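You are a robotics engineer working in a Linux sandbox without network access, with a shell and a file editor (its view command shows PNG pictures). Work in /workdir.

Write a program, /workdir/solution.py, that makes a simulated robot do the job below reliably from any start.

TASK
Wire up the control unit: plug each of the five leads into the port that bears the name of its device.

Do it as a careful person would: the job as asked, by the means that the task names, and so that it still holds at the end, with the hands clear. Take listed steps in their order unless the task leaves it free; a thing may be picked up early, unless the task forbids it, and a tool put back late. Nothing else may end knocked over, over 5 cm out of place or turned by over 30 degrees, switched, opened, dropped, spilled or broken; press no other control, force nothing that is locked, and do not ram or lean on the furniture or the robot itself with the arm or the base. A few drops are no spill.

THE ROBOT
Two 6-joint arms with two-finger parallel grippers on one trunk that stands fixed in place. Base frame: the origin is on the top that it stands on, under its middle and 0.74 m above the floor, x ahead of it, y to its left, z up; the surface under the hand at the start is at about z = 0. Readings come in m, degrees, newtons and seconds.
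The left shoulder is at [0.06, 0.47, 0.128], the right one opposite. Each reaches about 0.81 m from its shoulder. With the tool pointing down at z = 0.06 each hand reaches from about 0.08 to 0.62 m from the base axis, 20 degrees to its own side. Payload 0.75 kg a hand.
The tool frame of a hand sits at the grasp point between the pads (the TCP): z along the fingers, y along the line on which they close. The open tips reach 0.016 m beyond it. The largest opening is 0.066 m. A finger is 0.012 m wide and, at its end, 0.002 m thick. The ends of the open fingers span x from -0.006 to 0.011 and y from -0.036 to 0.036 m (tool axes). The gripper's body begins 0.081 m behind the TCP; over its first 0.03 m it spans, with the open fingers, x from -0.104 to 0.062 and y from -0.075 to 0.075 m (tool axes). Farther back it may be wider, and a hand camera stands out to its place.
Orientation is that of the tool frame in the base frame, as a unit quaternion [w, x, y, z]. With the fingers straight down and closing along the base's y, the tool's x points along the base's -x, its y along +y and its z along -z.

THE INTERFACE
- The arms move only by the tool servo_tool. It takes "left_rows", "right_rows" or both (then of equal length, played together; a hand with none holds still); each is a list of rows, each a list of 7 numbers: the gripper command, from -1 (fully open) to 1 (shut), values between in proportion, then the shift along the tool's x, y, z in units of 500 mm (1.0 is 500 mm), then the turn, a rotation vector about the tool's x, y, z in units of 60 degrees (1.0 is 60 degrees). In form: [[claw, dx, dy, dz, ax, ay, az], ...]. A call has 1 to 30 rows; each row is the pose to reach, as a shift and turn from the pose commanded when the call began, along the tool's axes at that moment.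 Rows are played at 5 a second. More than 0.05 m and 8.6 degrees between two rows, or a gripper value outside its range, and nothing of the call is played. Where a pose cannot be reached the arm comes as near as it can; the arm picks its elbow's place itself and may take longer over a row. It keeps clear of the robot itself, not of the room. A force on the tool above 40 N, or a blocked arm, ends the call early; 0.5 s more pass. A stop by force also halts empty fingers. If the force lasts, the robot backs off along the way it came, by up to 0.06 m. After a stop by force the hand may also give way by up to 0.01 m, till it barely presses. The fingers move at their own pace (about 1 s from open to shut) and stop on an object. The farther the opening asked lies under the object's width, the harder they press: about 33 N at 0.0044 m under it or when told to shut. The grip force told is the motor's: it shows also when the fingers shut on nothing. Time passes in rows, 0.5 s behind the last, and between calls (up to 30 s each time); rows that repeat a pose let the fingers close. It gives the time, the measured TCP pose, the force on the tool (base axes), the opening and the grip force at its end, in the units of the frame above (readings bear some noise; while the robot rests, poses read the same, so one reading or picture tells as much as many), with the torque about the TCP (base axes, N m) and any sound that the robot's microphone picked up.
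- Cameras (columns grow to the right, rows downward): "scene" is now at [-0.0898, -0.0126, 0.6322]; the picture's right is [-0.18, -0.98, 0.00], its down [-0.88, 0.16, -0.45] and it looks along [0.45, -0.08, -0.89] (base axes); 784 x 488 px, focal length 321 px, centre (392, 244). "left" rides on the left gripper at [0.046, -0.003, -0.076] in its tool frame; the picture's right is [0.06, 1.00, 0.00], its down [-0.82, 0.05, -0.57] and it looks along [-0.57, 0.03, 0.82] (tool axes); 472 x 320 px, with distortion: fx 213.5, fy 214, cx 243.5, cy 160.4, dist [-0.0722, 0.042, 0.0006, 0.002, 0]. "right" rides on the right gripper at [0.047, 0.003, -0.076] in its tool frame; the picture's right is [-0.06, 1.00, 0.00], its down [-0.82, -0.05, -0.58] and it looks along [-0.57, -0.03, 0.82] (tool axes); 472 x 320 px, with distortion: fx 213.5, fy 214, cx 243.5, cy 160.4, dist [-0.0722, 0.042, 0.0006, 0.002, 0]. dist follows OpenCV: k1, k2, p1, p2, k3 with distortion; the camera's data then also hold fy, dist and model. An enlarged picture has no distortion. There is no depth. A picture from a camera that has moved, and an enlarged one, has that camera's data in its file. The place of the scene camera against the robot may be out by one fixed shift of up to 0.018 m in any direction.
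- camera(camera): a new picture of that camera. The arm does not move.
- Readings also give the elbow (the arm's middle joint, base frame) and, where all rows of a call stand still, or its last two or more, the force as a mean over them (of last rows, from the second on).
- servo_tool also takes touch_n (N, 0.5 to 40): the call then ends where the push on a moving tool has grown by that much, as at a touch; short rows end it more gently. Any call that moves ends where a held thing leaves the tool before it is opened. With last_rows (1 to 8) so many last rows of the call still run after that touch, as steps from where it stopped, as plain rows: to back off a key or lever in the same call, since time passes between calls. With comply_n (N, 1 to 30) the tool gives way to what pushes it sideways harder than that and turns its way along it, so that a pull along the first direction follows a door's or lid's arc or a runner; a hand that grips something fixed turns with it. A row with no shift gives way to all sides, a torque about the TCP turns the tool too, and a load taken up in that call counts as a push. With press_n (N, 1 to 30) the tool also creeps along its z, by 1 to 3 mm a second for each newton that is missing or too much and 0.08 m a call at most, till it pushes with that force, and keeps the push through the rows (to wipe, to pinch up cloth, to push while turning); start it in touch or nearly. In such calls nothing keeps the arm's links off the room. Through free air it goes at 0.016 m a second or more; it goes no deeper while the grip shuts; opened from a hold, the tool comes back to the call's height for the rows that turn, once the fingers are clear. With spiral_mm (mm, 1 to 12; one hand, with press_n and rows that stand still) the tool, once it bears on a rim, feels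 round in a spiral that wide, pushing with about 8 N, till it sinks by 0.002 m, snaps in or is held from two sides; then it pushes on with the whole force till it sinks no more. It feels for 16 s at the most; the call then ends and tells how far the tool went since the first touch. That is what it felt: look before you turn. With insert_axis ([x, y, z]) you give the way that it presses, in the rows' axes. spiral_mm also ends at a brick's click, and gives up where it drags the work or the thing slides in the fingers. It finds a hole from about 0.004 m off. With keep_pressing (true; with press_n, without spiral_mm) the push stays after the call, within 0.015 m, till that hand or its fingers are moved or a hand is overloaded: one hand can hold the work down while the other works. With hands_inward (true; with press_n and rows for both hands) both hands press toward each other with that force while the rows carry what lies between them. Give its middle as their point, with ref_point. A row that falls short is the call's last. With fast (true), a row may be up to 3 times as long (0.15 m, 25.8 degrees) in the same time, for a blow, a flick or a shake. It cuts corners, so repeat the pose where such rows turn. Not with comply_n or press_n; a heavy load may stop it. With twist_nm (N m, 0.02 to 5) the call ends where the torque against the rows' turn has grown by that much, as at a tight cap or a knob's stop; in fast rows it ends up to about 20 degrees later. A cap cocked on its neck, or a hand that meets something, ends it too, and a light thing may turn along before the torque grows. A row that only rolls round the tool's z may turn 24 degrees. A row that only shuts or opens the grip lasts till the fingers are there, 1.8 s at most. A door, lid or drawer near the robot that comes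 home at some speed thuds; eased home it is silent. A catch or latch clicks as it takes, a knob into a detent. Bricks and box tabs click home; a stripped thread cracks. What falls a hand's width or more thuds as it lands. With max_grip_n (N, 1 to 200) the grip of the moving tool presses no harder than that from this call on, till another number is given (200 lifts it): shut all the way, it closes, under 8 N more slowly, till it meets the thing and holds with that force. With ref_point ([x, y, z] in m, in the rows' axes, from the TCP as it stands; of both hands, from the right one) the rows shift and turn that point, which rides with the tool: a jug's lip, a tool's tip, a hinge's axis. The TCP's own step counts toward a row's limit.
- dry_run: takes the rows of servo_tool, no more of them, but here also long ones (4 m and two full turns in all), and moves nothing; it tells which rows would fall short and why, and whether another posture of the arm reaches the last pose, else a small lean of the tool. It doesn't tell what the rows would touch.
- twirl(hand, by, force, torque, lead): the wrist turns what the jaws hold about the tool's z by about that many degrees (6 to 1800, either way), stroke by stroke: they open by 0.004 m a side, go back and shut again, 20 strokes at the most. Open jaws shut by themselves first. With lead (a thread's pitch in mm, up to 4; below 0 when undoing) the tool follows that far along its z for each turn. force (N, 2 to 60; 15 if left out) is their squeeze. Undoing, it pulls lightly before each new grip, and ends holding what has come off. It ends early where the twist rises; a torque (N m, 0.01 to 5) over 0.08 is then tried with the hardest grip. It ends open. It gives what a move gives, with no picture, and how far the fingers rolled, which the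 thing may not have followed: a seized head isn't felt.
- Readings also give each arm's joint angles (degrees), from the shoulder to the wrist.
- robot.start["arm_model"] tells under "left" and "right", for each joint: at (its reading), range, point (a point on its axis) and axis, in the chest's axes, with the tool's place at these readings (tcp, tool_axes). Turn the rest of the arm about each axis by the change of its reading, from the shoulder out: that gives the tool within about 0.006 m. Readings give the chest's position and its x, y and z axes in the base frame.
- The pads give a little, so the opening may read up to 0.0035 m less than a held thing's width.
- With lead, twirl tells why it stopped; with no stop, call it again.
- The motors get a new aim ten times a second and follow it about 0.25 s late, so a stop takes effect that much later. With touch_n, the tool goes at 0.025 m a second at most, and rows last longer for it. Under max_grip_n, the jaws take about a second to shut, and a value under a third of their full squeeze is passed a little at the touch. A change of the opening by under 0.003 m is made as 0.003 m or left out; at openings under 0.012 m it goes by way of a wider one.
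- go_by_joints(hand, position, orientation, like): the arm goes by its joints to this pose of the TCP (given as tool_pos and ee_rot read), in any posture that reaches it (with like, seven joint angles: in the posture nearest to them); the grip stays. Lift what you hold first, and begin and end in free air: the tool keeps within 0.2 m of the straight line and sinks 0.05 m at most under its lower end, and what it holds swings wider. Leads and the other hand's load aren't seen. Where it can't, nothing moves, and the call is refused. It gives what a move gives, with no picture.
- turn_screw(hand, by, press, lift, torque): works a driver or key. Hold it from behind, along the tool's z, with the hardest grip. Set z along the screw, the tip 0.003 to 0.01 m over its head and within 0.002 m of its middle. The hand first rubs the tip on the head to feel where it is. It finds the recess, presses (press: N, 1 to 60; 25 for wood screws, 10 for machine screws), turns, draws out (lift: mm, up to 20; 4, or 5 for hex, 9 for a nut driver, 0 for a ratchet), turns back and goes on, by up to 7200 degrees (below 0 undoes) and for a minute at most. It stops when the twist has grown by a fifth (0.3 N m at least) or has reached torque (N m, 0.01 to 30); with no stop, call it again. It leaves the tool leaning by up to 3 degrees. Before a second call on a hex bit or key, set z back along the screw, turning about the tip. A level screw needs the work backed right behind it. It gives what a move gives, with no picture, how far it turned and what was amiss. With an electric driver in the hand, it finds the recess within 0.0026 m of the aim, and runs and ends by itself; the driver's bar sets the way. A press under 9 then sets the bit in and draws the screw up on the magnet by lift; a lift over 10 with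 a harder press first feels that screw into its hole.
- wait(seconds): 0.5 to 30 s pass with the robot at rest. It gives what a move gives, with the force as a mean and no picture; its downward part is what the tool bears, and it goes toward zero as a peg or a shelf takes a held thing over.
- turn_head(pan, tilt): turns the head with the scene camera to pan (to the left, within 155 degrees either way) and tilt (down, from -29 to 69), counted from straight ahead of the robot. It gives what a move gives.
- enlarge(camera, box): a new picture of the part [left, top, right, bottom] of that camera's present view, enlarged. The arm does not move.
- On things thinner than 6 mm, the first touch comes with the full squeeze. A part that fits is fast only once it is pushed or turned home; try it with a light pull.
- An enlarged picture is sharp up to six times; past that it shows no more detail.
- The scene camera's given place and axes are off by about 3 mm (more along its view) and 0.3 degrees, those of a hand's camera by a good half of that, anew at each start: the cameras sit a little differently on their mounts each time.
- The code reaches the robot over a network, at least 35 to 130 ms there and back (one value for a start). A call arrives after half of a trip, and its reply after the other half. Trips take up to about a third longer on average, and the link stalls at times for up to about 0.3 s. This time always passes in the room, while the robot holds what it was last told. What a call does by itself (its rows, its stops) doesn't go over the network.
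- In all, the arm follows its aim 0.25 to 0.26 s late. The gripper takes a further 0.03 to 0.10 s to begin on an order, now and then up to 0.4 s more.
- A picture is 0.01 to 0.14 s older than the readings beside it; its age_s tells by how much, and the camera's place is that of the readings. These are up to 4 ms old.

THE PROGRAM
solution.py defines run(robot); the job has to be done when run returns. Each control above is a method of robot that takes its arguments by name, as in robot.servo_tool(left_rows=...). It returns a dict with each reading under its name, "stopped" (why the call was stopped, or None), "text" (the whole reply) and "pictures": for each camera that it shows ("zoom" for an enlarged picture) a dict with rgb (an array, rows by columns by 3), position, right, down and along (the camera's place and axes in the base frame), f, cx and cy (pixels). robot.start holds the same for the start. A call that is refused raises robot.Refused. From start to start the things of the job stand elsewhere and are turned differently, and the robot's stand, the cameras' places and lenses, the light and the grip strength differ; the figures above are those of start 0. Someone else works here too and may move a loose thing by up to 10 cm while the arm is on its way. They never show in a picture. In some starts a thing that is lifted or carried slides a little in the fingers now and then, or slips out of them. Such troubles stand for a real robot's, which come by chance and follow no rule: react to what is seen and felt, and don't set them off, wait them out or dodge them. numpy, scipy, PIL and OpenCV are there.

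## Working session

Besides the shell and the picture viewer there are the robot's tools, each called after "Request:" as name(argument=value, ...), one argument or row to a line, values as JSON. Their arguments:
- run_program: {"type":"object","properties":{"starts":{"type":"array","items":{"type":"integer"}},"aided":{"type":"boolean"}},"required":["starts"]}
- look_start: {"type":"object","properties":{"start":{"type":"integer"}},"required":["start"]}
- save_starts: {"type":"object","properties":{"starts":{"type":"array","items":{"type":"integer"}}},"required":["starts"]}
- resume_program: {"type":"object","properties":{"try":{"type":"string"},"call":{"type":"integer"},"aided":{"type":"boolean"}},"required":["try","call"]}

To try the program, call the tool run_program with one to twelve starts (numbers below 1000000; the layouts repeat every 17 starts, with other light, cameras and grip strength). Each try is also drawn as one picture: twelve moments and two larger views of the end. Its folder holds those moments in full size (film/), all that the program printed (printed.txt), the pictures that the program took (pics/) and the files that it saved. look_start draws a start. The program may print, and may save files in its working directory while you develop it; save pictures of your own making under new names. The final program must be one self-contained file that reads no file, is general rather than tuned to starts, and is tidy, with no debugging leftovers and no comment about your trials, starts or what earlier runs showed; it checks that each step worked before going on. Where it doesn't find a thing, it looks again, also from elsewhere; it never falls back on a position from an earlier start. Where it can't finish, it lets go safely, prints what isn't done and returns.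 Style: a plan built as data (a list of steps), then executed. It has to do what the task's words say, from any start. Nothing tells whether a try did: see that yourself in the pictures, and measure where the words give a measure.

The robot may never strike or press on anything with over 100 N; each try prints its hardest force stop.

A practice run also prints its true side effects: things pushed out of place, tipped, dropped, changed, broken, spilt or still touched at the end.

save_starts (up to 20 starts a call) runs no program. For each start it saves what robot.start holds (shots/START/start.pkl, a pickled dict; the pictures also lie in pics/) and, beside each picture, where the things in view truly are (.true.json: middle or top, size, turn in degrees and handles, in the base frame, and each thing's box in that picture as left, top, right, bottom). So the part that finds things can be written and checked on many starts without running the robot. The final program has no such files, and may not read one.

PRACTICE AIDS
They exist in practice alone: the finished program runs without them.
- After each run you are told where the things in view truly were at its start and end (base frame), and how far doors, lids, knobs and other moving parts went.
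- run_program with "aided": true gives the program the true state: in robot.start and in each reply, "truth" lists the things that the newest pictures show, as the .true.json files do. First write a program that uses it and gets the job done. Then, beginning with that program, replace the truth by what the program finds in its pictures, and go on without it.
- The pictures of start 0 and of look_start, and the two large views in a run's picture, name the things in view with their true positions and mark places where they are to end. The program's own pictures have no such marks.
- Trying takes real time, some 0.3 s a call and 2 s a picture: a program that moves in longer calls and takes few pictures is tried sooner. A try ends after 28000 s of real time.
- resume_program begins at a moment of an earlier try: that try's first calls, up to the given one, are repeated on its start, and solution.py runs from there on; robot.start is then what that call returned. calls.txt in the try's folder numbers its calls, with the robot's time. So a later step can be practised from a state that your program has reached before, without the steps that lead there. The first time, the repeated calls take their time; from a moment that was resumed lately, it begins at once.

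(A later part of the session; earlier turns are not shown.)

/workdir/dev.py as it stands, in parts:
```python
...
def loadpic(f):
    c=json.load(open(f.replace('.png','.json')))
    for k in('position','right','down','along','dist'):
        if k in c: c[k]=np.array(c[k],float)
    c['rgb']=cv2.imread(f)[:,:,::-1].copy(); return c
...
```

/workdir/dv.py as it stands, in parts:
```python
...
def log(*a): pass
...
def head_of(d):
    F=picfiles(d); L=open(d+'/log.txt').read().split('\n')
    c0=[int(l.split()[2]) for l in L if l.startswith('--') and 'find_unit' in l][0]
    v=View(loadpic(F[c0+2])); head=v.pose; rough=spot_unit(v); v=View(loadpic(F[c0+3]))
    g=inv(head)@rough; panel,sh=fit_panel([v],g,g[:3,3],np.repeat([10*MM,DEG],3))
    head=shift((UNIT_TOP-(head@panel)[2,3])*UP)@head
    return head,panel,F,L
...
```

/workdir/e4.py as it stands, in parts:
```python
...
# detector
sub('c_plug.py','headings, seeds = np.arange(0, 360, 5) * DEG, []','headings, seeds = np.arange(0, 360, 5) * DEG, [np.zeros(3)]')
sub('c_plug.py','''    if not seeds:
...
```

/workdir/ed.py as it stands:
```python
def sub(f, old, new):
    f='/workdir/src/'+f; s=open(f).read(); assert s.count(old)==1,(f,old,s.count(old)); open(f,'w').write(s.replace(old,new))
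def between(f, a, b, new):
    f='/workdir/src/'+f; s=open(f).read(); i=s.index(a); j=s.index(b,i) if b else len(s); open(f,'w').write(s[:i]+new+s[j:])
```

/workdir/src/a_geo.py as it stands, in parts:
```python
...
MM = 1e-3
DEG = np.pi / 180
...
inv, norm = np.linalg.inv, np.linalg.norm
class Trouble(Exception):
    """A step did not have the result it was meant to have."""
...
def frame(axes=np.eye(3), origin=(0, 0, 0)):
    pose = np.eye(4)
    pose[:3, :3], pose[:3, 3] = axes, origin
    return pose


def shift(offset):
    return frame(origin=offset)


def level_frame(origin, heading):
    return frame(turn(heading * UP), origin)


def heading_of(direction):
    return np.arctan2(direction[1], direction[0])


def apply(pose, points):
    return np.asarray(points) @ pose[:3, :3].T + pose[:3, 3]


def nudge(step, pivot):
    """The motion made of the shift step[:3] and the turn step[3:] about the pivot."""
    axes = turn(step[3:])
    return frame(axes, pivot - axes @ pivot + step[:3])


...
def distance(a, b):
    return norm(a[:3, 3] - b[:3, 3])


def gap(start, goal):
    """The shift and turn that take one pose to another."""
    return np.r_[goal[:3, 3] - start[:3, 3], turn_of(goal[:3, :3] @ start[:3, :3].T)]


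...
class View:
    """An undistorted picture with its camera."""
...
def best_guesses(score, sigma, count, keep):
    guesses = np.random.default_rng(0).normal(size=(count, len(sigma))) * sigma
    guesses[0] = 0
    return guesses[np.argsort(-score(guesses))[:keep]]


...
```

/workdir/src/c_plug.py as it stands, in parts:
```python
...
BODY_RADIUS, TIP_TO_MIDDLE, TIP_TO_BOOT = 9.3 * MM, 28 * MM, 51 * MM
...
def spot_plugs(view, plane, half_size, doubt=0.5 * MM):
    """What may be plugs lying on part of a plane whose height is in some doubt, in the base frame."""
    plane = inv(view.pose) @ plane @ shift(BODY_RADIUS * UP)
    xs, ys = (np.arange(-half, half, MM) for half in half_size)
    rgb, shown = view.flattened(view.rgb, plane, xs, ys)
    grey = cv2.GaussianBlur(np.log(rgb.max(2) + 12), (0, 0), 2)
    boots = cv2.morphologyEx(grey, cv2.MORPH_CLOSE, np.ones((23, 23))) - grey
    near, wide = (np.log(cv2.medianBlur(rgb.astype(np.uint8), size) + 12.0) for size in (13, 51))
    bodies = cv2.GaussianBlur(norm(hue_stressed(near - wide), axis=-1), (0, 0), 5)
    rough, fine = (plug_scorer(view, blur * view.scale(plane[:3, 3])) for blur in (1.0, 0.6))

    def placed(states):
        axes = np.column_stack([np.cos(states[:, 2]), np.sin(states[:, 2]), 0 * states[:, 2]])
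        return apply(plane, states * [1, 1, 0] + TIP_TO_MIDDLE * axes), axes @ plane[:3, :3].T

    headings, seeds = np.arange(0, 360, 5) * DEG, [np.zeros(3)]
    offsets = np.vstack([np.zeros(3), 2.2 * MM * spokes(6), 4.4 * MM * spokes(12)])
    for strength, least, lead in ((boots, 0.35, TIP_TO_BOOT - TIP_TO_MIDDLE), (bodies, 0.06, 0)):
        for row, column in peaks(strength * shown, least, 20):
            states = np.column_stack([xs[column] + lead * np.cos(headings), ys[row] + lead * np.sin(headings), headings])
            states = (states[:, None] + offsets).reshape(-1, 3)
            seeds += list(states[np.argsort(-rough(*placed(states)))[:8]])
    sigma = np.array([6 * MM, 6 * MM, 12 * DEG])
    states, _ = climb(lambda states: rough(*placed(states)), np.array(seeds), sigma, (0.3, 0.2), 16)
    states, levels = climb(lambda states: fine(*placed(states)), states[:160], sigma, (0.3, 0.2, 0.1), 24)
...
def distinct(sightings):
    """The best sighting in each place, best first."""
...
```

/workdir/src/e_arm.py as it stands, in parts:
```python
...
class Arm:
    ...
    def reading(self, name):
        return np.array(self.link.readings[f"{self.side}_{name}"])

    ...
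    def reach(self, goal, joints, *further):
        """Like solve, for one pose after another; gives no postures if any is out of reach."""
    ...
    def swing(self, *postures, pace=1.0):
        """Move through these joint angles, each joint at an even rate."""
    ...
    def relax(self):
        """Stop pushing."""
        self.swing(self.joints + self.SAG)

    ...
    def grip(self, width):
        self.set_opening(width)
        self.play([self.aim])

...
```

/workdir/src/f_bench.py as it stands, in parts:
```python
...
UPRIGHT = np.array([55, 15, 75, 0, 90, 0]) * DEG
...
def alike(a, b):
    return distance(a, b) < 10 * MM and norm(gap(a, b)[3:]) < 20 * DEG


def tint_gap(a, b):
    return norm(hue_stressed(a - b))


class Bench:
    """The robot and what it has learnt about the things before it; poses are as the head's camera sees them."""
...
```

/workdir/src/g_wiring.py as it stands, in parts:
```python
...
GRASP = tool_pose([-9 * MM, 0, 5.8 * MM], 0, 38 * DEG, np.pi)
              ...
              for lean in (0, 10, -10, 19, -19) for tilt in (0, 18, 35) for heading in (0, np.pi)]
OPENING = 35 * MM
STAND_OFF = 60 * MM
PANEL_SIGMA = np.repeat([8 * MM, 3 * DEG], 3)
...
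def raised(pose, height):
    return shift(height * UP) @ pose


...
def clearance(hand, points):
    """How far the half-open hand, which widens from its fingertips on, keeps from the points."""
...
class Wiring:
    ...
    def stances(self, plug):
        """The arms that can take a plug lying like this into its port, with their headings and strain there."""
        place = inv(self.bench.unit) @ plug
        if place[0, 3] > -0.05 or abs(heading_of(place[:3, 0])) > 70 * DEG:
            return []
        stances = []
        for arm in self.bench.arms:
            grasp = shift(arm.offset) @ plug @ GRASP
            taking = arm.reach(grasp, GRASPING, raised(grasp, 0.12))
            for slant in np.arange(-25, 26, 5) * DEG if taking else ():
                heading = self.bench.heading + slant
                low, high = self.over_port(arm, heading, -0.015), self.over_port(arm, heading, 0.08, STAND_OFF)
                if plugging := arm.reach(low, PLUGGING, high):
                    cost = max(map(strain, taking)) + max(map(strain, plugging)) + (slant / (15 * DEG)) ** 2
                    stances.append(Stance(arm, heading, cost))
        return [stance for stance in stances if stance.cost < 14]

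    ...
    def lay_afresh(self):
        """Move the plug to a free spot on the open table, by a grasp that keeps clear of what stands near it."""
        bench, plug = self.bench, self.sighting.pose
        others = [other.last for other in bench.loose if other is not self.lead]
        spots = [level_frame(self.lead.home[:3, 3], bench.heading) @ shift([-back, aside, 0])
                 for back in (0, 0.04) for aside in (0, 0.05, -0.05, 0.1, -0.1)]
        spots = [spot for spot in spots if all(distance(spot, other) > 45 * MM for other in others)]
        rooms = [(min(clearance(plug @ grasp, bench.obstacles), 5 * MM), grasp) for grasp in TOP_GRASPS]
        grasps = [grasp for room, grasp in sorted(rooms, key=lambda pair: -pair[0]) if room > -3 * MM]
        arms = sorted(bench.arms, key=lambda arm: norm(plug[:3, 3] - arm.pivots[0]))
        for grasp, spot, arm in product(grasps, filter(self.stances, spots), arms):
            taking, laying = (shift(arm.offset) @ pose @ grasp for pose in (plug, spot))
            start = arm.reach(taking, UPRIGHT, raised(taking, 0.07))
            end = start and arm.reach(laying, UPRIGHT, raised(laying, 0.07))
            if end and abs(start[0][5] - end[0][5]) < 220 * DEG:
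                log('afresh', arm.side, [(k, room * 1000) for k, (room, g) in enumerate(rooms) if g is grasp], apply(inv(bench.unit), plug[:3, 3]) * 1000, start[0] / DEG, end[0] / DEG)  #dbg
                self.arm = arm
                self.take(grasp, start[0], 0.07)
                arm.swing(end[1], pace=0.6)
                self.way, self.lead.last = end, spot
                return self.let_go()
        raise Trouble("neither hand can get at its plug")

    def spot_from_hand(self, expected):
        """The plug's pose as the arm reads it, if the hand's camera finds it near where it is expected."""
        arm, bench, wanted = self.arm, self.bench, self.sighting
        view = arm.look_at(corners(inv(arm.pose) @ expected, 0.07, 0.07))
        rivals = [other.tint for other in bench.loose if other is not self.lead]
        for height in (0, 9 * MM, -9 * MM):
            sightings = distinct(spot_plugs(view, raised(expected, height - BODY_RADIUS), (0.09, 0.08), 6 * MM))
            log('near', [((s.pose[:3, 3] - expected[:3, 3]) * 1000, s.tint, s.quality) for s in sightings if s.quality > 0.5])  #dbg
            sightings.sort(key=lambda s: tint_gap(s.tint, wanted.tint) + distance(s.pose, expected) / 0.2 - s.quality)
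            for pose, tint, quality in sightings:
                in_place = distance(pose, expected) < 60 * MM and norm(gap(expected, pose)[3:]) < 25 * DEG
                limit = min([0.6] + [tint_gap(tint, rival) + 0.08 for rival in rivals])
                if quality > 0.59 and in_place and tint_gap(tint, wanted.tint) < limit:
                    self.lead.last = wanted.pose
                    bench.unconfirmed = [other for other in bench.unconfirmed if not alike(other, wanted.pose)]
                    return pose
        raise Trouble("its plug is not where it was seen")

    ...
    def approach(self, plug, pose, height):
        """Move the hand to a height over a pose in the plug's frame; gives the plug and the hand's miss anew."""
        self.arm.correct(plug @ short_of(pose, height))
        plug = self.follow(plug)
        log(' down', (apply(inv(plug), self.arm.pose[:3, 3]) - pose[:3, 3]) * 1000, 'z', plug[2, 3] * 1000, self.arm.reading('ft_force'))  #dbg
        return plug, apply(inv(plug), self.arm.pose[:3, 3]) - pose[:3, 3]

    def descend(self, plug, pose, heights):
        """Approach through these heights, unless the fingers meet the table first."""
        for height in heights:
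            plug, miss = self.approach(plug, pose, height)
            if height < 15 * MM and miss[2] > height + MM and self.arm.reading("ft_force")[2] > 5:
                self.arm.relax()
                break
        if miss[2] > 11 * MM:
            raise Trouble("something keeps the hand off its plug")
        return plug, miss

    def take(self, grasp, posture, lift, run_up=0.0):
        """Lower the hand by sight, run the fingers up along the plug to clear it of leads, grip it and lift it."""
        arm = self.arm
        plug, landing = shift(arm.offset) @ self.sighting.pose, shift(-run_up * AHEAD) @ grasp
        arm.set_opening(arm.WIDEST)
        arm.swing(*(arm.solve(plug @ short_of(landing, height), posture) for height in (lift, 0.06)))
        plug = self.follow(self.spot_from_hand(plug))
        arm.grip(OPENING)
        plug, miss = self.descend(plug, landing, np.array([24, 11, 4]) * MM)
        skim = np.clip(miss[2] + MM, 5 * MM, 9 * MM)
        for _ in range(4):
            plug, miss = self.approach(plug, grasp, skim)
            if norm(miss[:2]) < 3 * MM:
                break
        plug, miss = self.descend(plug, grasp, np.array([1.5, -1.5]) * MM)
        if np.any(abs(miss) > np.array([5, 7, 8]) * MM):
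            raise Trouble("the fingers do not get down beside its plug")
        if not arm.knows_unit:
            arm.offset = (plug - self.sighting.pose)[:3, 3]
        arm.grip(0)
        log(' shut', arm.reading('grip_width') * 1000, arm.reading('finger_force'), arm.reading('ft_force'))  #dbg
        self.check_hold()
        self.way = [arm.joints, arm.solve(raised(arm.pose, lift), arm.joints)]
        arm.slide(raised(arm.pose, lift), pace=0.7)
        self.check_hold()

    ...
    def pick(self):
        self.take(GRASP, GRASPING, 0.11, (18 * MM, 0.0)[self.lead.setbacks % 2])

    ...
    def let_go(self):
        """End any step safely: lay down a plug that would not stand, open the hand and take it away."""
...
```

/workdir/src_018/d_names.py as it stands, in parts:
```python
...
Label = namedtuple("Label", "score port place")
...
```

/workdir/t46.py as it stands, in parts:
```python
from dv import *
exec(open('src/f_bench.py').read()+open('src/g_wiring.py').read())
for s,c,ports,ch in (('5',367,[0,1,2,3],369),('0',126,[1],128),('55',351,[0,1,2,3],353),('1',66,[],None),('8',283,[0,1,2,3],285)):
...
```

View /workdir/view/a.png

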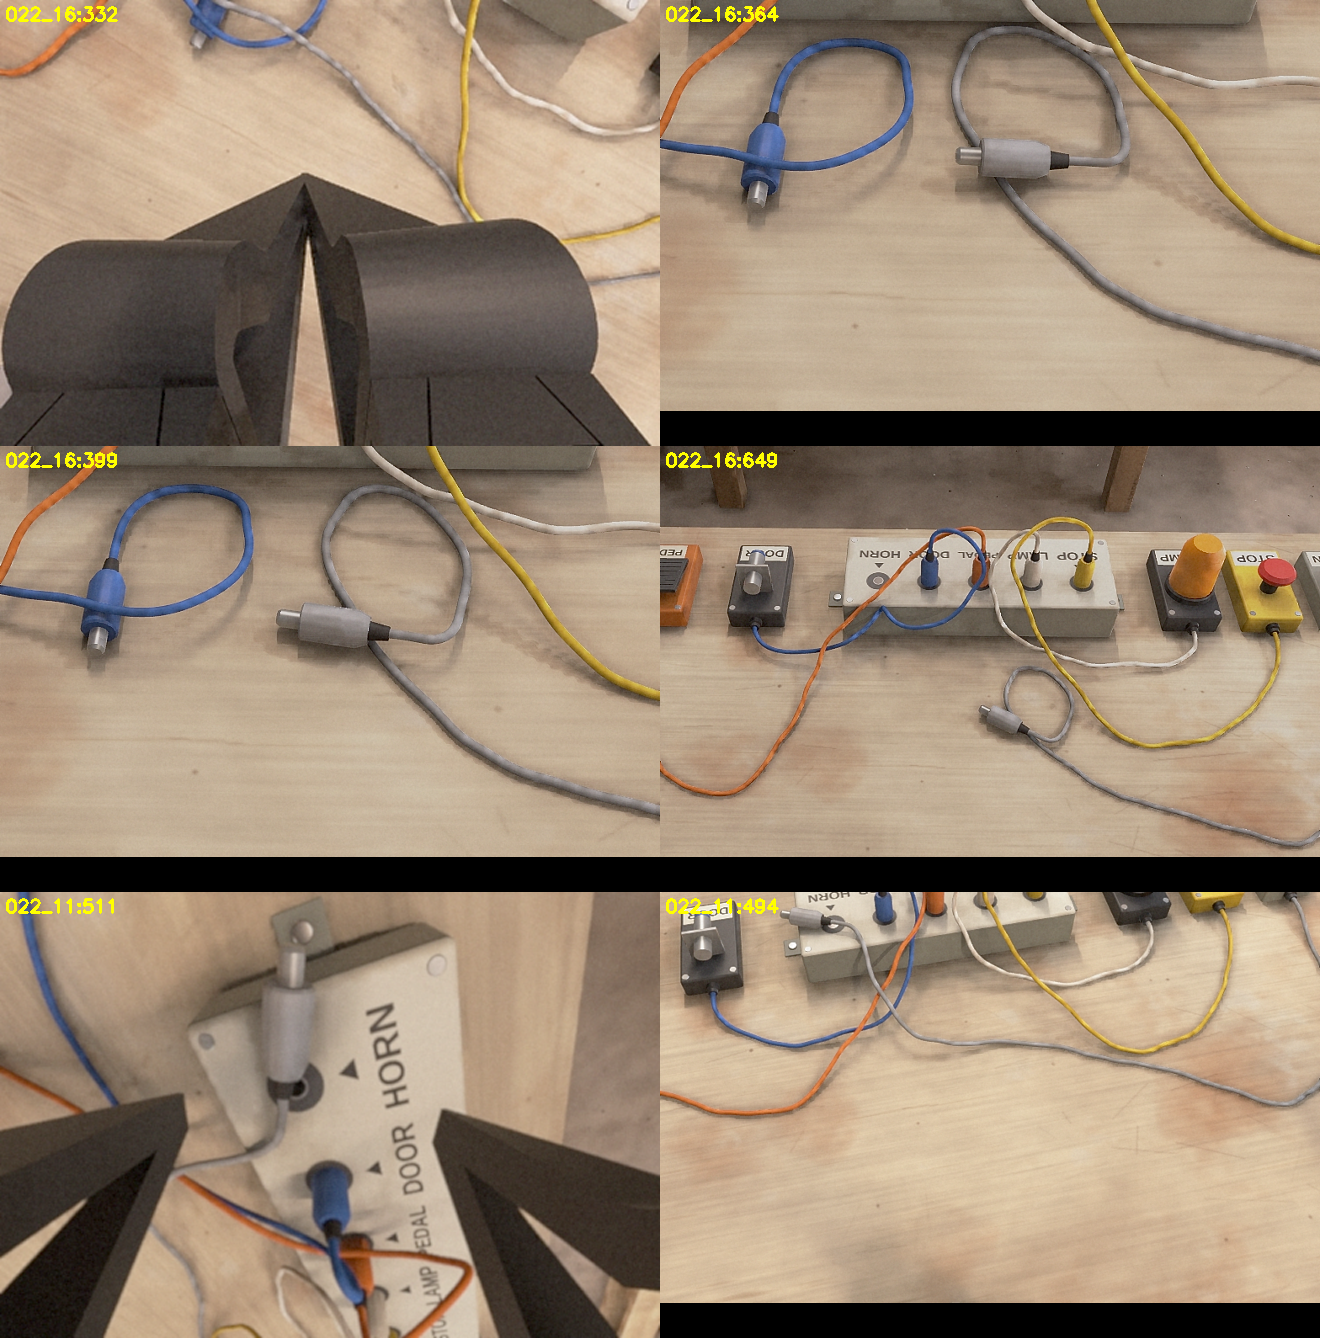

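```bash
cd /workdir && cat > /tmp/e.py <<'E'
from ed import *
between('g_wiring.py', '''            start = arm.reach(taking, UPRIGHT, raised(taking, 0.07))''', '''        raise Trouble("neither hand can get''', '''            start, end = raised(taking, 0.07), raised(laying, 0.07)
            midway = nudge(gap(start, end) / 2, start[:3, 3]) @ start
            if way := arm.reach(taking, UPRIGHT, start, midway, end, laying):
                log('afresh', arm.side, [(k, room * 1000) for k, (room, g) in enumerate(rooms) if g is grasp], apply(inv(bench.unit), plug[:3, 3]) * 1000, way[0] / DEG, way[4] / DEG)  #dbg
                self.arm = arm
                self.take(grasp, way[0], 0.07)
                arm.swing(way[2], way[3], pace=0.6)
                self.way, self.lead.last = [way[4], way[3]], spot
                return self.let_go()
''')
between('g_wiring.py', '''        rivals = [other.tint''', '''        raise Trouble("its plug is not where''', '''        planes = [raised(expected, height * MM - BODY_RADIUS) for height in (0, 9, -9)]
        sightings = distinct([s for plane in planes for s in spot_plugs(view, plane, (0.09, 0.08), 6 * MM)])
        log('near', [((s.pose[:3, 3] - expected[:3, 3]) * 1000, s.tint, s.quality) for s in sightings if s.quality > 0.5])  #dbg
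        sightings.sort(key=lambda s: tint_gap(s.tint, wanted.tint) + distance(s.pose, expected) / 0.2 - 2 * s.quality)
        rivals = [other.tint for other in bench.loose if other is not self.lead]
        for pose, tint, quality in sightings:
            in_place = distance(pose, expected) < 60 * MM and norm(gap(expected, pose)[3:]) < 25 * DEG
            limit = min([0.6] + [tint_gap(tint, rival) + 0.08 for rival in rivals])
            if quality > max(0.54, 1.27 - wanted.quality) and in_place and tint_gap(tint, wanted.tint) < limit:
                self.lead.last = wanted.pose
                bench.unconfirmed = [other for other in bench.unconfirmed if not alike(other, wanted.pose)]
                return pose
''')
sub('g_wiring.py', '''        place = inv(self.bench.unit) @ plug
        if place[0, 3] > -0.05 or abs(heading_of(place[:3, 0])) > 70 * DEG:
            return []
''', '''        place = inv(self.bench.unit) @ plug
        hemmed_in = place[2, 3] > 0 or clearance(plug @ GRASP, self.bench.obstacles) < 8 * MM
        if hemmed_in or abs(heading_of(place[:3, 0])) > 70 * DEG:
            return []
''')
between('g_wiring.py', '''    def descend(self''', '''    def take(self''', '''    def descend(self, plug, pose, heights):
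        """Approach through these heights, unless the fingers meet something first."""
        for height in heights:
            plug, miss = self.approach(plug, pose, height)
            if miss[2] > height + MM and self.arm.reading("ft_force")[2] > (5 if height < 10 * MM else 12):
                self.arm.relax()
                break
        if miss[2] > 11 * MM:
            raise Trouble("something keeps the hand off its plug")
        return plug, miss

''')
sub('g_wiring.py', '''        """Lower the hand by sight, run the fingers up along the plug to clear it of leads, grip it and lift it."""
        arm = self.arm
''', '''        """Lower the hand by sight, run the fingers up along the plug to clear it of leads, grip it and lift it.

        After a setback the fingers come straight down close beside the plug, so that they land elsewhere."""
        arm = self.arm
        opening, run_up = (NARROW, 0) if self.lead.setbacks % 2 else (OPENING, run_up)
''')
sub('g_wiring.py', '''        arm.grip(OPENING)
        plug, miss = self.descend(''', '''        arm.grip(opening)
        plug, miss = self.descend(''')
sub('g_wiring.py', "(18 * MM, 0.0)[self.lead.setbacks % 2])", "18 * MM)")
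sub('g_wiring.py', "OPENING = 35 * MM\n", "OPENING, NARROW = 35 * MM, 27 * MM\n")
sub('c_plug.py', '''    headings, seeds = np.arange(0, 360, 5) * DEG, [np.zeros(3)]
''', '''    seeds = list(best_guesses(lambda states: rough(*placed(states)), np.array([12 * MM, 12 * MM, 5 * DEG]), 1500, 12))
    headings = np.arange(0, 360, 5) * DEG
''')
sub('c_plug.py', '''in some doubt, in the base frame."""''', '''in some doubt, in the base frame.

    The search sets out from the plane's own pose, from dark spots like a boot and from patches like a body."""''')
E
PYTHONPATH=. python3 /tmp/e.py && ./build.sh && cat > t47.py <<'E'
from dv import *
exec(open('src/f_bench.py').read()+open('src/g_wiring.py').read())
b=Bench.__new__(Bench); b.head,b.panel=np.eye(4),shift([0,0,.05]); b.leads=[]
b.labels=[Label(1,0,np.array([.064,y,0])) for y in(.368,.249,-.24,-.33,-.42)]
for a in (-50,-60,-70,-80,-90):
    print(a,[round(clearance(level_frame([a*MM,-.14,.0093],h*DEG)@GRASP,b.obstacles)*1000) for h in (0,15,-15,30,60,-60)])
d='runs/022_start11'; head,panel,F,L=head_of(d); import re
v=View(loadpic(F[511])); off=[l for l in L if l.startswith(' offset')][-1]; off=np.fromstring(re.findall(r'\[([^\]]*)\]',off)[1],sep=' ')*MM
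e=level_frame(np.array([433.8,146.3,59.3])*MM+off,78*DEG); t=time.time()
for h in (0,9,-9): print('  ',h,[((y.pose-e)[:3,3]*1000,round(norm(gap(e,y.pose)[3:])/DEG),round(float(y.quality),2)) for y in distinct(spot_plugs(v,raised(e,h*MM-BODY_RADIUS),(.09,.08),6*MM))[:2]])
print(time.time()-t)
E
python3 t47.py; grep -h "^ down" runs/019_*/log.txt | python3 -c "
import sys,re,numpy as np
R=np.array([[float(x) for x in re.findall(r'-?\d+\.\d+',l)] for l in sys.stdin])
for lo,hi in((18,40),(8.5,18)):
    r=R[(R[:,2]>lo)&(R[:,2]<hi)]; print(len(r),r[:,2].max(),r[:,6].max(),abs(r[:,1]).max())"
```

```text
1551 solution.py
-50 [19, 17, 10, 12, -12, -8]
-60 [29, 24, 19, 20, -2, 0]
-70 [37, 32, 27, 27, 8, 9]
-80 [43, 38, 36, 34, 18, 18]
-90 [50, 45, 44, 41, 27, 26]
   0 [(array([   4.3 , -101.22,    2.83]), 169, 0.66), (array([-6.72, 14.89, -3.07]), 5, 0.57)]
   9 [(array([ 29.66, -99.17,   8.25]), 94, 0.6), (array([  3.55, -89.85,   2.7 ]), 149, 0.59)]
   -9 [(array([ -9.77,  15.5 , -12.44]), 2, 0.61), (array([   4.32, -106.47,   -2.11]), 169, 0.61)]
7.085115909576416
60 26.7 3.0 4.6
60 13.5 3.0 4.5
```

```bash
cd /workdir && cat faults.py >> solution.py; rm -rf runs/021_*/pics
```

```text
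(no output)
```

Request:
run_program(
  starts=[5,11,14,16,4,6],
)

```text
start 5: the program ran to its end; ended at 524 s after 404 calls; force stops 0; side effects: none; picture: runs/023_start5/film.png
truly, at the start (base frame, m): grey lead middle [0.249, -0.264, 0.003]; grey plug middle [0.345, -0.041, 0.009], turned 90.0 degrees; yellow lead middle [0.281, -0.247, 0.004]; yellow plug middle [0.352, -0.094, 0.009], turned 96.0 degrees; white lead middle [0.324, -0.223, 0.004]; white plug middle [0.356, -0.145, 0.01], turned 93.0 degrees; blue lead middle [0.288, 0.204, 0.004]; blue plug middle [0.328, 0.129, 0.01], turned 89.0 degrees; orange lead middle [0.258, 0.23, 0.003]; orange plug middle [0.396, 0.089, 0.009], turned 97.0 degrees; spare stop button middle [0.538, -0.334, 0.05], slid to 0.0 (shut 0.0, open 0.008); spare pedal middle [0.502, 0.365, 0.036], turned to -0.0 degrees (shut 0.0, open 11.0)
truly, at the end (base frame, m): grey lead middle [0.345, -0.205, 0.005]; grey plug middle [0.446, 0.139, 0.009], turned -174.0 degrees; yellow lead middle [0.441, -0.157, 0.047]; yellow plug middle [0.51, -0.118, 0.066], turned -64.0 degrees; white lead middle [0.459, -0.107, 0.042]; white plug middle [0.507, -0.061, 0.066], turned -102.0 degrees; blue lead middle [0.446, 0.089, 0.038]; blue plug middle [0.501, 0.05, 0.066], turned -96.0 degrees; orange lead middle [0.398, 0.111, 0.029]; orange plug middle [0.504, -0.006, 0.066], turned -99.0 degrees; spare pedal middle [0.502, 0.365, 0.036], turned to -0.0 degrees (shut 0.0, open 11.0); spare stop button middle [0.538, -0.334, 0.05], slid to 0.0 (shut 0.0, open 0.008)
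truly, parts that move: spare stop button slides from 0 (shut) to 8 (open) mm: 0 at the start, 0 to 0 on the way, 0 at the end; spare pedal turns from 0 (shut) to 11 (open) degrees: -0 at the start, -0 to -0 on the way, -0 at the end
practice drop in carry 1
Trouble with the lead for port 2 from the right: practice drop.
practice drop 3 2
Trouble with the lead for port 4 from the right: the fingers do not hold its plug, or not that alone.
practice drop 4 5
Trouble with the lead for port 5 from the right: the fingers do not hold its plug, or not that alone.
Trouble with the lead for port 5 from the right: neither hand can get at its plug.
Trouble with the lead for port 5 from the right: neither hand can get at its plug.
Trouble with the lead for port 5 from the right: neither hand can get at its plug.
Trouble with the lead for port 5 from the right: something keeps the hand off its plug.
Trouble with the lead for port 5 from the right: neither hand can get at its plug.
Trouble with the lead for port 5 from the right: neither hand can get at its plug.
Not done: the lead for port 5 from the right is not plugged in.

start 11: the program ran to its end; ended at 1311 s after 994 calls; force stops 0; side effects: none; picture: runs/023_start11/film.png
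truly, at the start (base frame, m): grey lead middle [0.239, -0.271, 0.003]; grey plug middle [0.29, 0.005, 0.009], turned 109.0 degrees; yellow lead middle [0.273, -0.235, 0.004]; yellow plug middle [0.312, -0.046, 0.01], turned 94.0 degrees; white lead middle [0.324, -0.193, 0.004]; white plug middle [0.378, -0.1, 0.01], turned 101.0 degrees; blue lead middle [0.238, 0.179, 0.004]; blue plug middle [0.327, 0.12, 0.01], turned 98.0 degrees; orange lead middle [0.166, 0.207, 0.003]; orange plug middle [0.299, 0.054, 0.009], turned 103.0 degrees; spare stop button middle [0.536, -0.304, 0.05], slid to 0.0 (shut 0.0, open 0.008); spare pedal middle [0.402, 0.383, 0.036], turned to -0.0 degrees (shut 0.0, open 11.0)
truly, at the end (base frame, m): grey lead middle [0.34, -0.168, 0.02]; grey plug middle [0.433, 0.126, 0.066], turned -86.0 degrees; yellow lead middle [0.406, -0.157, 0.044]; yellow plug middle [0.477, -0.094, 0.066], turned -151.0 degrees; white lead middle [0.441, -0.07, 0.05]; white plug middle [0.466, -0.038, 0.066], turned -57.0 degrees; blue lead middle [0.374, 0.111, 0.037]; blue plug middle [0.444, 0.071, 0.066], turned -89.0 degrees; orange lead middle [0.365, 0.14, 0.045]; orange plug middle [0.454, 0.016, 0.066], turned -71.0 degrees; spare pedal middle [0.402, 0.383, 0.036], turned to -0.0 degrees (shut 0.0, open 11.0); spare stop button middle [0.536, -0.304, 0.05], slid to 0.0 (shut 0.0, open 0.008)
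truly, parts that move: spare stop button slides from 0 (shut) to 8 (open) mm: 0 at the start, 0 to 0 on the way, 0 at the end; spare pedal turns from 0 (shut) to 11 (open) degrees: -0 at the start, -0 to -0 on the way, -0 at the end
practice drop 1 3
Trouble with the lead for port 2 from the right: the fingers do not hold its plug, or not that alone.
practice drop 0 9
Trouble with the lead for port 1 from the right: the fingers do not hold its plug, or not that alone.
Trouble with the lead for port 1 from the right: its plug is not where it was seen.
Trouble with the lead for port 1 from the right: its plug lies nowhere in sight.
practice drop 2 7
Trouble with the lead for port 3 from the right: the fingers do not hold its plug, or not that alone.
Trouble with the lead for port 3 from the right: the right arm was stopped: stopped in row 3 (right hand): the held thing left the tool; the commanded pose is now the measured one.
Trouble with the lead for port 3 from the right: the fingers do not hold its plug, or not that alone.
practice drop 4 7
Trouble with the lead for port 5 from the right: the fingers do not hold its plug, or not that alone.
Trouble with the lead for port 5 from the right: its plug is not seen to stand in the port.
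Trouble with the lead for port 1 from the right: its plug is not where it was seen.
Trouble with the lead for port 1 from the right: its plug does not find the port.
Trouble with the lead for port 1 from the right: the ports cannot be made out.
Trouble with the lead for port 3 from the right: the right arm was stopped: stopped in row 21 (right hand): the arm was blocked (hand on something outside); the commanded pose is now the measured one.

start 14: the program ran to its end; ended at 807 s after 518 calls; force stops 0; side effects: none; picture: runs/023_start14/film.png
truly, at the start (base frame, m): grey lead middle [0.212, -0.174, 0.003]; grey plug middle [0.336, 0.046, 0.009], turned 88.0 degrees; yellow lead middle [0.26, -0.157, 0.004]; yellow plug middle [0.371, -0.009, 0.01], turned 86.0 degrees; white lead middle [0.294, -0.135, 0.004]; white plug middle [0.345, -0.058, 0.01], turned 92.0 degrees; blue lead middle [0.29, 0.274, 0.004]; blue plug middle [0.318, 0.173, 0.01], turned 81.0 degrees; orange lead middle [0.268, 0.306, 0.004]; orange plug middle [0.393, 0.109, 0.009], turned 93.0 degrees; spare stop button middle [0.491, -0.271, 0.05], slid to 0.0 (shut 0.0, open 0.008); spare pedal middle [0.52, 0.429, 0.036], turned to -0.0 degrees (shut 0.0, open 11.0)
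truly, at the end (base frame, m): grey lead middle [0.339, -0.093, 0.019]; grey plug middle [0.49, 0.171, 0.066], turned -108.0 degrees; yellow lead middle [0.382, -0.094, 0.049]; yellow plug middle [0.482, -0.053, 0.066], turned -70.0 degrees; white lead middle [0.426, -0.039, 0.042]; white plug middle [0.485, 0.003, 0.066], turned -65.0 degrees; blue lead middle [0.434, 0.161, 0.04]; blue plug middle [0.488, 0.115, 0.066], turned -115.0 degrees; orange lead middle [0.32, 0.239, 0.004]; orange plug middle [0.437, 0.117, 0.009], turned -177.0 degrees; spare pedal middle [0.52, 0.429, 0.036], turned to -0.0 degrees (shut 0.0, open 11.0); spare stop button middle [0.491, -0.271, 0.05], slid to 0.0 (shut 0.0, open 0.008)
truly, parts that move: spare stop button slides from 0 (shut) to 8 (open) mm: 0 at the start, 0 to 0 on the way, 0 at the end; spare pedal turns from 0 (shut) to 11 (open) degrees: -0 at the start, -0 to -0 on the way, -0 at the end
practice drop 3 3
Trouble with the lead for port 4 from the right: the fingers do not hold its plug, or not that alone.
practice drop in carry 2
Trouble with the lead for port 3 from the right: practice drop.
Trouble with the lead for port 3 from the right: neither hand can get at its plug.
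Trouble with the lead for port 3 from the right: neither hand can get at its plug.
Trouble with the lead for port 5 from the right: its plug went out of sight under the hand.
practice drop in carry 4
Trouble with the lead for port 5 from the right: practice drop.
Trouble with the lead for port 3 from the right: neither hand can get at its plug.
Trouble with the lead for port 3 from the right: its plug lies nowhere in sight.
Trouble with the lead for port 3 from the right: its plug lies nowhere in sight.
Trouble with the lead for port 3 from the right: its plug lies nowhere in sight.
Not done: the lead for port 3 from the right is not plugged in.

start 16: the program ran to its end; ended at 863 s after 516 calls; force stops 0; side effects: none; picture: runs/023_start16/film.png
truly, at the start (base frame, m): grey lead middle [0.242, -0.302, 0.003]; grey plug middle [0.363, -0.064, 0.009], turned 87.0 degrees; yellow lead middle [0.292, -0.29, 0.004]; yellow plug middle [0.409, -0.156, 0.01], turned 82.0 degrees; white lead middle [0.324, -0.268, 0.004]; white plug middle [0.381, -0.198, 0.01], turned 95.0 degrees; blue lead middle [0.31, 0.138, 0.004]; blue plug middle [0.345, 0.048, 0.01], turned 93.0 degrees; orange lead middle [0.284, 0.177, 0.004]; orange plug middle [0.408, -0.024, 0.009], turned 89.0 degrees; spare stop button middle [0.52, -0.396, 0.05], slid to 0.0 (shut 0.0, open 0.008); spare pedal middle [0.534, 0.304, 0.036], turned to -0.0 degrees (shut 0.0, open 11.0)
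truly, at the end (base frame, m): grey lead middle [0.378, -0.164, 0.012]; grey plug middle [0.511, 0.041, 0.063], turned 7.0 degrees; yellow lead middle [0.408, -0.223, 0.048]; yellow plug middle [0.507, -0.178, 0.066], turned -74.0 degrees; white lead middle [0.455, -0.164, 0.041]; white plug middle [0.508, -0.121, 0.066], turned -77.0 degrees; blue lead middle [0.508, 0.051, 0.076]; blue plug middle [0.51, -0.01, 0.066], turned -67.0 degrees; orange lead middle [0.395, 0.141, 0.029]; orange plug middle [0.509, -0.066, 0.066], turned -109.0 degrees; spare stop button middle [0.52, -0.396, 0.05], slid to 0.0 (shut 0.0, open 0.008); spare pedal middle [0.534, 0.304, 0.036], turned to -0.0 degrees (shut 0.0, open 11.0)
truly, parts that move: spare stop button slides from 0 (shut) to 8 (open) mm: 0 at the start, 0 to 0 on the way, 0 at the end; spare pedal turns from 0 (shut) to 11 (open) degrees: -0 at the start, -0 to -0 on the way, -0 at the end
practice drop 3 9
Trouble with the lead for port 4 from the right: the fingers do not hold its plug, or not that alone.
practice drop 4 7
Trouble with the lead for port 5 from the right: the fingers do not hold its plug, or not that alone.
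Trouble with the lead for port 5 from the right: neither hand can get at its plug.
Trouble with the lead for port 5 from the right: its plug is not where it was seen.
Trouble with the lead for port 5 from the right: its plug is not where it was seen.
Trouble with the lead for port 5 from the right: neither hand can get at its plug.
Trouble with the lead for port 5 from the right: neither hand can get at its plug.
Trouble with the lead for port 5 from the right: its plug is not where it was seen.
Not done: the lead for port 5 from the right is not plugged in.

start 4: the program ran to its end; ended at 692 s after 567 calls; force stops 0; side effects: none; picture: runs/023_start4/film.png
truly, at the start (base frame, m): grey lead middle [0.237, -0.224, 0.003]; grey plug middle [0.349, 0.014, 0.009], turned 88.0 degrees; yellow lead middle [0.267, -0.209, 0.004]; yellow plug middle [0.348, -0.059, 0.009], turned 92.0 degrees; white lead middle [0.307, -0.191, 0.004]; white plug middle [0.335, -0.112, 0.01], turned 93.0 degrees; blue lead middle [0.306, 0.233, 0.004]; blue plug middle [0.372, 0.174, 0.01], turned 91.0 degrees; orange lead middle [0.267, 0.255, 0.004]; orange plug middle [0.394, 0.07, 0.009], turned 98.0 degrees; spare stop button middle [0.519, -0.309, 0.05], slid to 0.0 (shut 0.0, open 0.008); spare pedal middle [0.513, 0.391, 0.036], turned to -0.0 degrees (shut 0.0, open 11.0)
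truly, at the end (base frame, m): grey lead middle [0.37, -0.162, 0.026]; grey plug middle [0.496, 0.132, 0.066], turned -74.0 degrees; yellow lead middle [0.431, -0.128, 0.049]; yellow plug middle [0.499, -0.091, 0.066], turned -95.0 degrees; white lead middle [0.45, -0.078, 0.043]; white plug middle [0.499, -0.035, 0.066], turned -76.0 degrees; blue lead middle [0.457, 0.117, 0.048]; blue plug middle [0.497, 0.076, 0.066], turned -92.0 degrees; orange lead middle [0.399, 0.144, 0.03]; orange plug middle [0.495, 0.021, 0.071], turned -70.0 degrees; spare pedal middle [0.513, 0.391, 0.036], turned to -0.0 degrees (shut 0.0, open 11.0); spare stop button middle [0.519, -0.309, 0.05], slid to 0.0 (shut 0.0, open 0.008)
truly, parts that move: spare stop button slides from 0 (shut) to 8 (open) mm: 0 at the start, 0 to 0 on the way, 0 at the end; spare pedal turns from 0 (shut) to 11 (open) degrees: -0 at the start, -0 to -0 on the way, -0 at the end
practice drop 1 3
Trouble with the lead for port 2 from the right: the fingers do not hold its plug, or not that alone.
practice drop 2 2
Trouble with the lead for port 3 from the right: the fingers do not hold its plug, or not that alone.
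Trouble with the lead for port 3 from the right: its plug does not go home.
Trouble with the lead for port 3 from the right: its plug does not come out.
Trouble with the lead for port 3 from the right: its plug does not go home.
Trouble with the lead for port 3 from the right: its plug does not come out.
Trouble with the lead for port 3 from the right: its plug does not go home.
Trouble with the lead for port 3 from the right: its plug does not come out.
Not done: the lead for port 3 from the right is not plugged in.

start 6: the program ran to its end; ended at 830 s after 534 calls; force stops 0; side effects: none; picture: runs/023_start6/film.png
truly, at the start (base frame, m): grey lead middle [0.246, -0.163, 0.003]; grey plug middle [0.383, 0.095, 0.009], turned 92.0 degrees; yellow lead middle [0.287, -0.144, 0.004]; yellow plug middle [0.395, 0.025, 0.01], turned 88.0 degrees; white lead middle [0.32, -0.115, 0.004]; white plug middle [0.371, -0.024, 0.01], turned 93.0 degrees; blue lead middle [0.321, 0.275, 0.004]; blue plug middle [0.372, 0.178, 0.01], turned 83.0 degrees; orange lead middle [0.268, 0.318, 0.003]; orange plug middle [0.363, 0.137, 0.009], turned 92.0 degrees; spare stop button middle [0.516, -0.261, 0.05], slid to 0.0 (shut 0.0, open 0.008); spare pedal middle [0.537, 0.438, 0.036], turned to -0.0 degrees (shut 0.0, open 11.0)
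truly, at the end (base frame, m): grey lead middle [0.37, -0.1, 0.025]; grey plug middle [0.511, 0.181, 0.066], turned -67.0 degrees; yellow lead middle [0.386, -0.171, 0.036]; yellow plug middle [0.506, -0.043, 0.066], turned -108.0 degrees; white lead middle [0.494, -0.061, 0.062]; white plug middle [0.507, 0.012, 0.066], turned -67.0 degrees; blue lead middle [0.458, 0.169, 0.039]; blue plug middle [0.51, 0.125, 0.067], turned -94.0 degrees; orange lead middle [0.356, 0.205, 0.004]; orange plug middle [0.458, 0.057, 0.009], turned -180.0 degrees; spare pedal middle [0.537, 0.438, 0.036], turned to -0.0 degrees (shut 0.0, open 11.0); spare stop button middle [0.516, -0.261, 0.05], slid to 0.0 (shut 0.0, open 0.008)
truly, parts that move: spare stop button slides from 0 (shut) to 8 (open) mm: 0 at the start, 0 to 0 on the way, 0 at the end; spare pedal turns from 0 (shut) to 11 (open) degrees: -0 at the start, -0 to -0 on the way, -0 at the end
practice drop 1 9
Trouble with the lead for port 2 from the right: the fingers do not hold its plug, or not that alone.
Trouble with the lead for port 2 from the right: a pose is out of the right arm's reach.
Trouble with the lead for port 2 from the right: a pose is out of the right arm's reach.
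practice drop 0 7
Trouble with the lead for port 1 from the right: the fingers do not hold its plug, or not that alone.
Trouble with the lead for port 1 from the right: neither arm can take its plug to the port.
practice drop 2 7
Trouble with the lead for port 3 from the right: the fingers do not hold its plug, or not that alone.
Trouble with the lead for port 3 from the right: neither hand can get at its plug.
Trouble with the lead for port 3 from the right: neither hand can get at its plug.
Trouble with the lead for port 3 from the right: neither hand can get at its plug.
Trouble with the lead for port 3 from the right: neither hand can get at its plug.
Trouble with the lead for port 3 from the right: neither hand can get at its plug.
Trouble with the lead for port 3 from the right: neither hand can get at its plug.
Not done: the lead for port 3 from the right is not plugged in.
```

```bash
cd /workdir && ls && cat build.sh && wc -l src/* && cat src/h_plan.py && cat faults.py
```

```text
build.sh
dev.py
dv.py
e1.py
e2.py
e3.py
e4.py
e5.py
ed.py
exp.py
faults.py
good_016.py
good_018.py
insp.pkl
insp.py
lay.py
lib0.py
lying_017.pkl
mkset.py
mont.py
pics
pics.py
plot.py
runs
shots
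show.py
snaps.py
solution.py
src
src_016
src_018
src_old
start0
t1.py
t10.py
t11.py
t12.py
t13.py
t14.py
t15.py
t16.py
t17.py
t18.py
t19.py
t2.py
t20.py
t21.py
t22.py
t23.py
t3.py
t30.py
t31.py
t32.py
t33.py
t34.py
t35.py
t36.py
t37.py
t38.py
t39.py
t4.py
t40.py
t41.py
t42.py
t43.py
t44.py
t45.py
t46.py
t47.py
t5.py
t6.py
t7.py
t8.py
t9.py
top.npy
units.pkl
view
vis.py
#!/bin/bash
cd /workdir
if [ "$1" = final ]; then cat src/[a-y]_*.py | grep -v '#dbg$' > solution.py; else cat src/[a-z]_*.py > solution.py; fi
python3 -c "import ast;ast.parse(open('/workdir/solution.py').read())" && wc -l solution.py
  218 src/a_geo.py
   90 src/b_panel.py
  212 src/c_plug.py
   84 src/d_names.py
  185 src/e_arm.py
  222 src/f_bench.py
  448 src/g_wiring.py
   68 src/h_plan.py
   24 src/z_dbg.py
 1551 total
# ---------------------------------------------------------------- the plan

Step = namedtuple("Step", "action recovery lead")
MOST_PLANS, MOST_SETBACKS = 25, 7


def survey_plan(bench):
    actions = [bench.clear_view, bench.find_unit, bench.read_labels, bench.match_leads]
    return [Step(action, [bench.clear_view], None) for action in actions]


def wiring_plan(bench, jobs):
    """The steps that remain; a lead that keeps giving trouble is put off, and at last given up."""
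    plan = []
    for job in sorted(jobs, key=lambda job: job.lead.setbacks // 3):
        lead = job.lead
        if lead.plugged or lead.setbacks >= MOST_SETBACKS:
            continue
        if lead.depth is None:
            actions = [job.find, job.lay_out, job.pick, job.carry, job.line_up, job.enter]
        elif job.jammed:
            actions = [job.return_to_port, job.regrip, job.pull_out, job.line_up, job.enter]
        else:
            actions = [job.return_to_port, job.regrip]
        actions += [job.seat, job.withdraw, bench.inspect]
        plan += [Step(action, [job.let_go, bench.inspect], lead) for action in actions]
    return plan


def subject(lead):
    return f"the lead for port {lead.port + 1} from the right" if lead else "the first look"


def succeeds(action, lead):
    try:
        log('--', lead.port if lead else '', action.__name__, NCALL[0], LINK[0].readings['time'])  #dbg
        action()
    except (Trouble, np.linalg.LinAlgError) as trouble:
        print(f"Trouble with {subject(lead)}: {trouble}.")
        log('TROUBLE', trouble)  #dbg
        return False
    return True


def execute(plan):
    """Take the steps in turn, up to the first that fails; tells whether none did."""
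    for step in plan:
        if not succeeds(step.action, step.lead):
            for action in step.recovery:
                any(succeeds(action, step.lead) for _ in range(3))
            if step.lead:
                step.lead.setbacks += 1
            return False
    return True


def run(robot):
    bench = Bench(robot)
    any(execute(survey_plan(bench)) for _ in range(3))
    jobs = [Wiring(bench, lead) for lead in bench.leads]
    for _ in range(MOST_PLANS):
        execute(wiring_plan(bench, jobs))
    if not bench.leads:
        print("Not done: no lead is plugged in.")
    for lead in bench.leads:
        if not lead.plugged:
            print(f"Not done: {subject(lead)} is not plugged in.")
    bench.snapshot()  #dbg


_rng = [None]
_plan = {}
def _fault_plan(job):
    if _rng[0] is None:
        _rng[0] = np.random.default_rng(int(job.bench.link.robot.start['pictures']['scene']['rgb'].sum()) % 100000)
    if job.lead.port not in _plan:
        _plan[job.lead.port] = [int(_rng[0].choice([-1, -1, 2, 3, 4, 5, 7, 9, 99, 99, 99, 99, 99, 99, 99, 99, 99, 99])), 0]
        log('FAULTPLAN', job.lead.port, _plan[job.lead.port][0])
    return _plan[job.lead.port]
_check, _carry, _swing = Wiring.check_hold, Wiring.carry, Arm.swing
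def _check_hold(self):
    p = _fault_plan(self); p[1] += 1
    if p[1] == p[0]:
        log('FAULT drop', p[0]); print('practice drop', self.lead.port, p[0]); self.arm.grip(OPENING); self.arm.grip(0); self.bench.snapshot()
    _check(self)
def carry(self):
    p = _fault_plan(self)
    if p[0] == -1:
        p[0] = 0
        def swing(arm, *postures, **kw):
            Arm.swing = _swing
            k = _rng[0].integers(1, 3); t = _rng[0].random()
            _swing(arm, *postures[:k], postures[k - 1] * (1 - t) + postures[k] * t)
            log('FAULT drop in carry', k, t); print('practice drop in carry', self.lead.port); arm.grip(OPENING); arm.grip(0); self.bench.snapshot()
            raise Trouble('practice drop')
        Arm.swing = swing
    _carry(self)
Wiring.check_hold, Wiring.carry = _check_hold, carry
```

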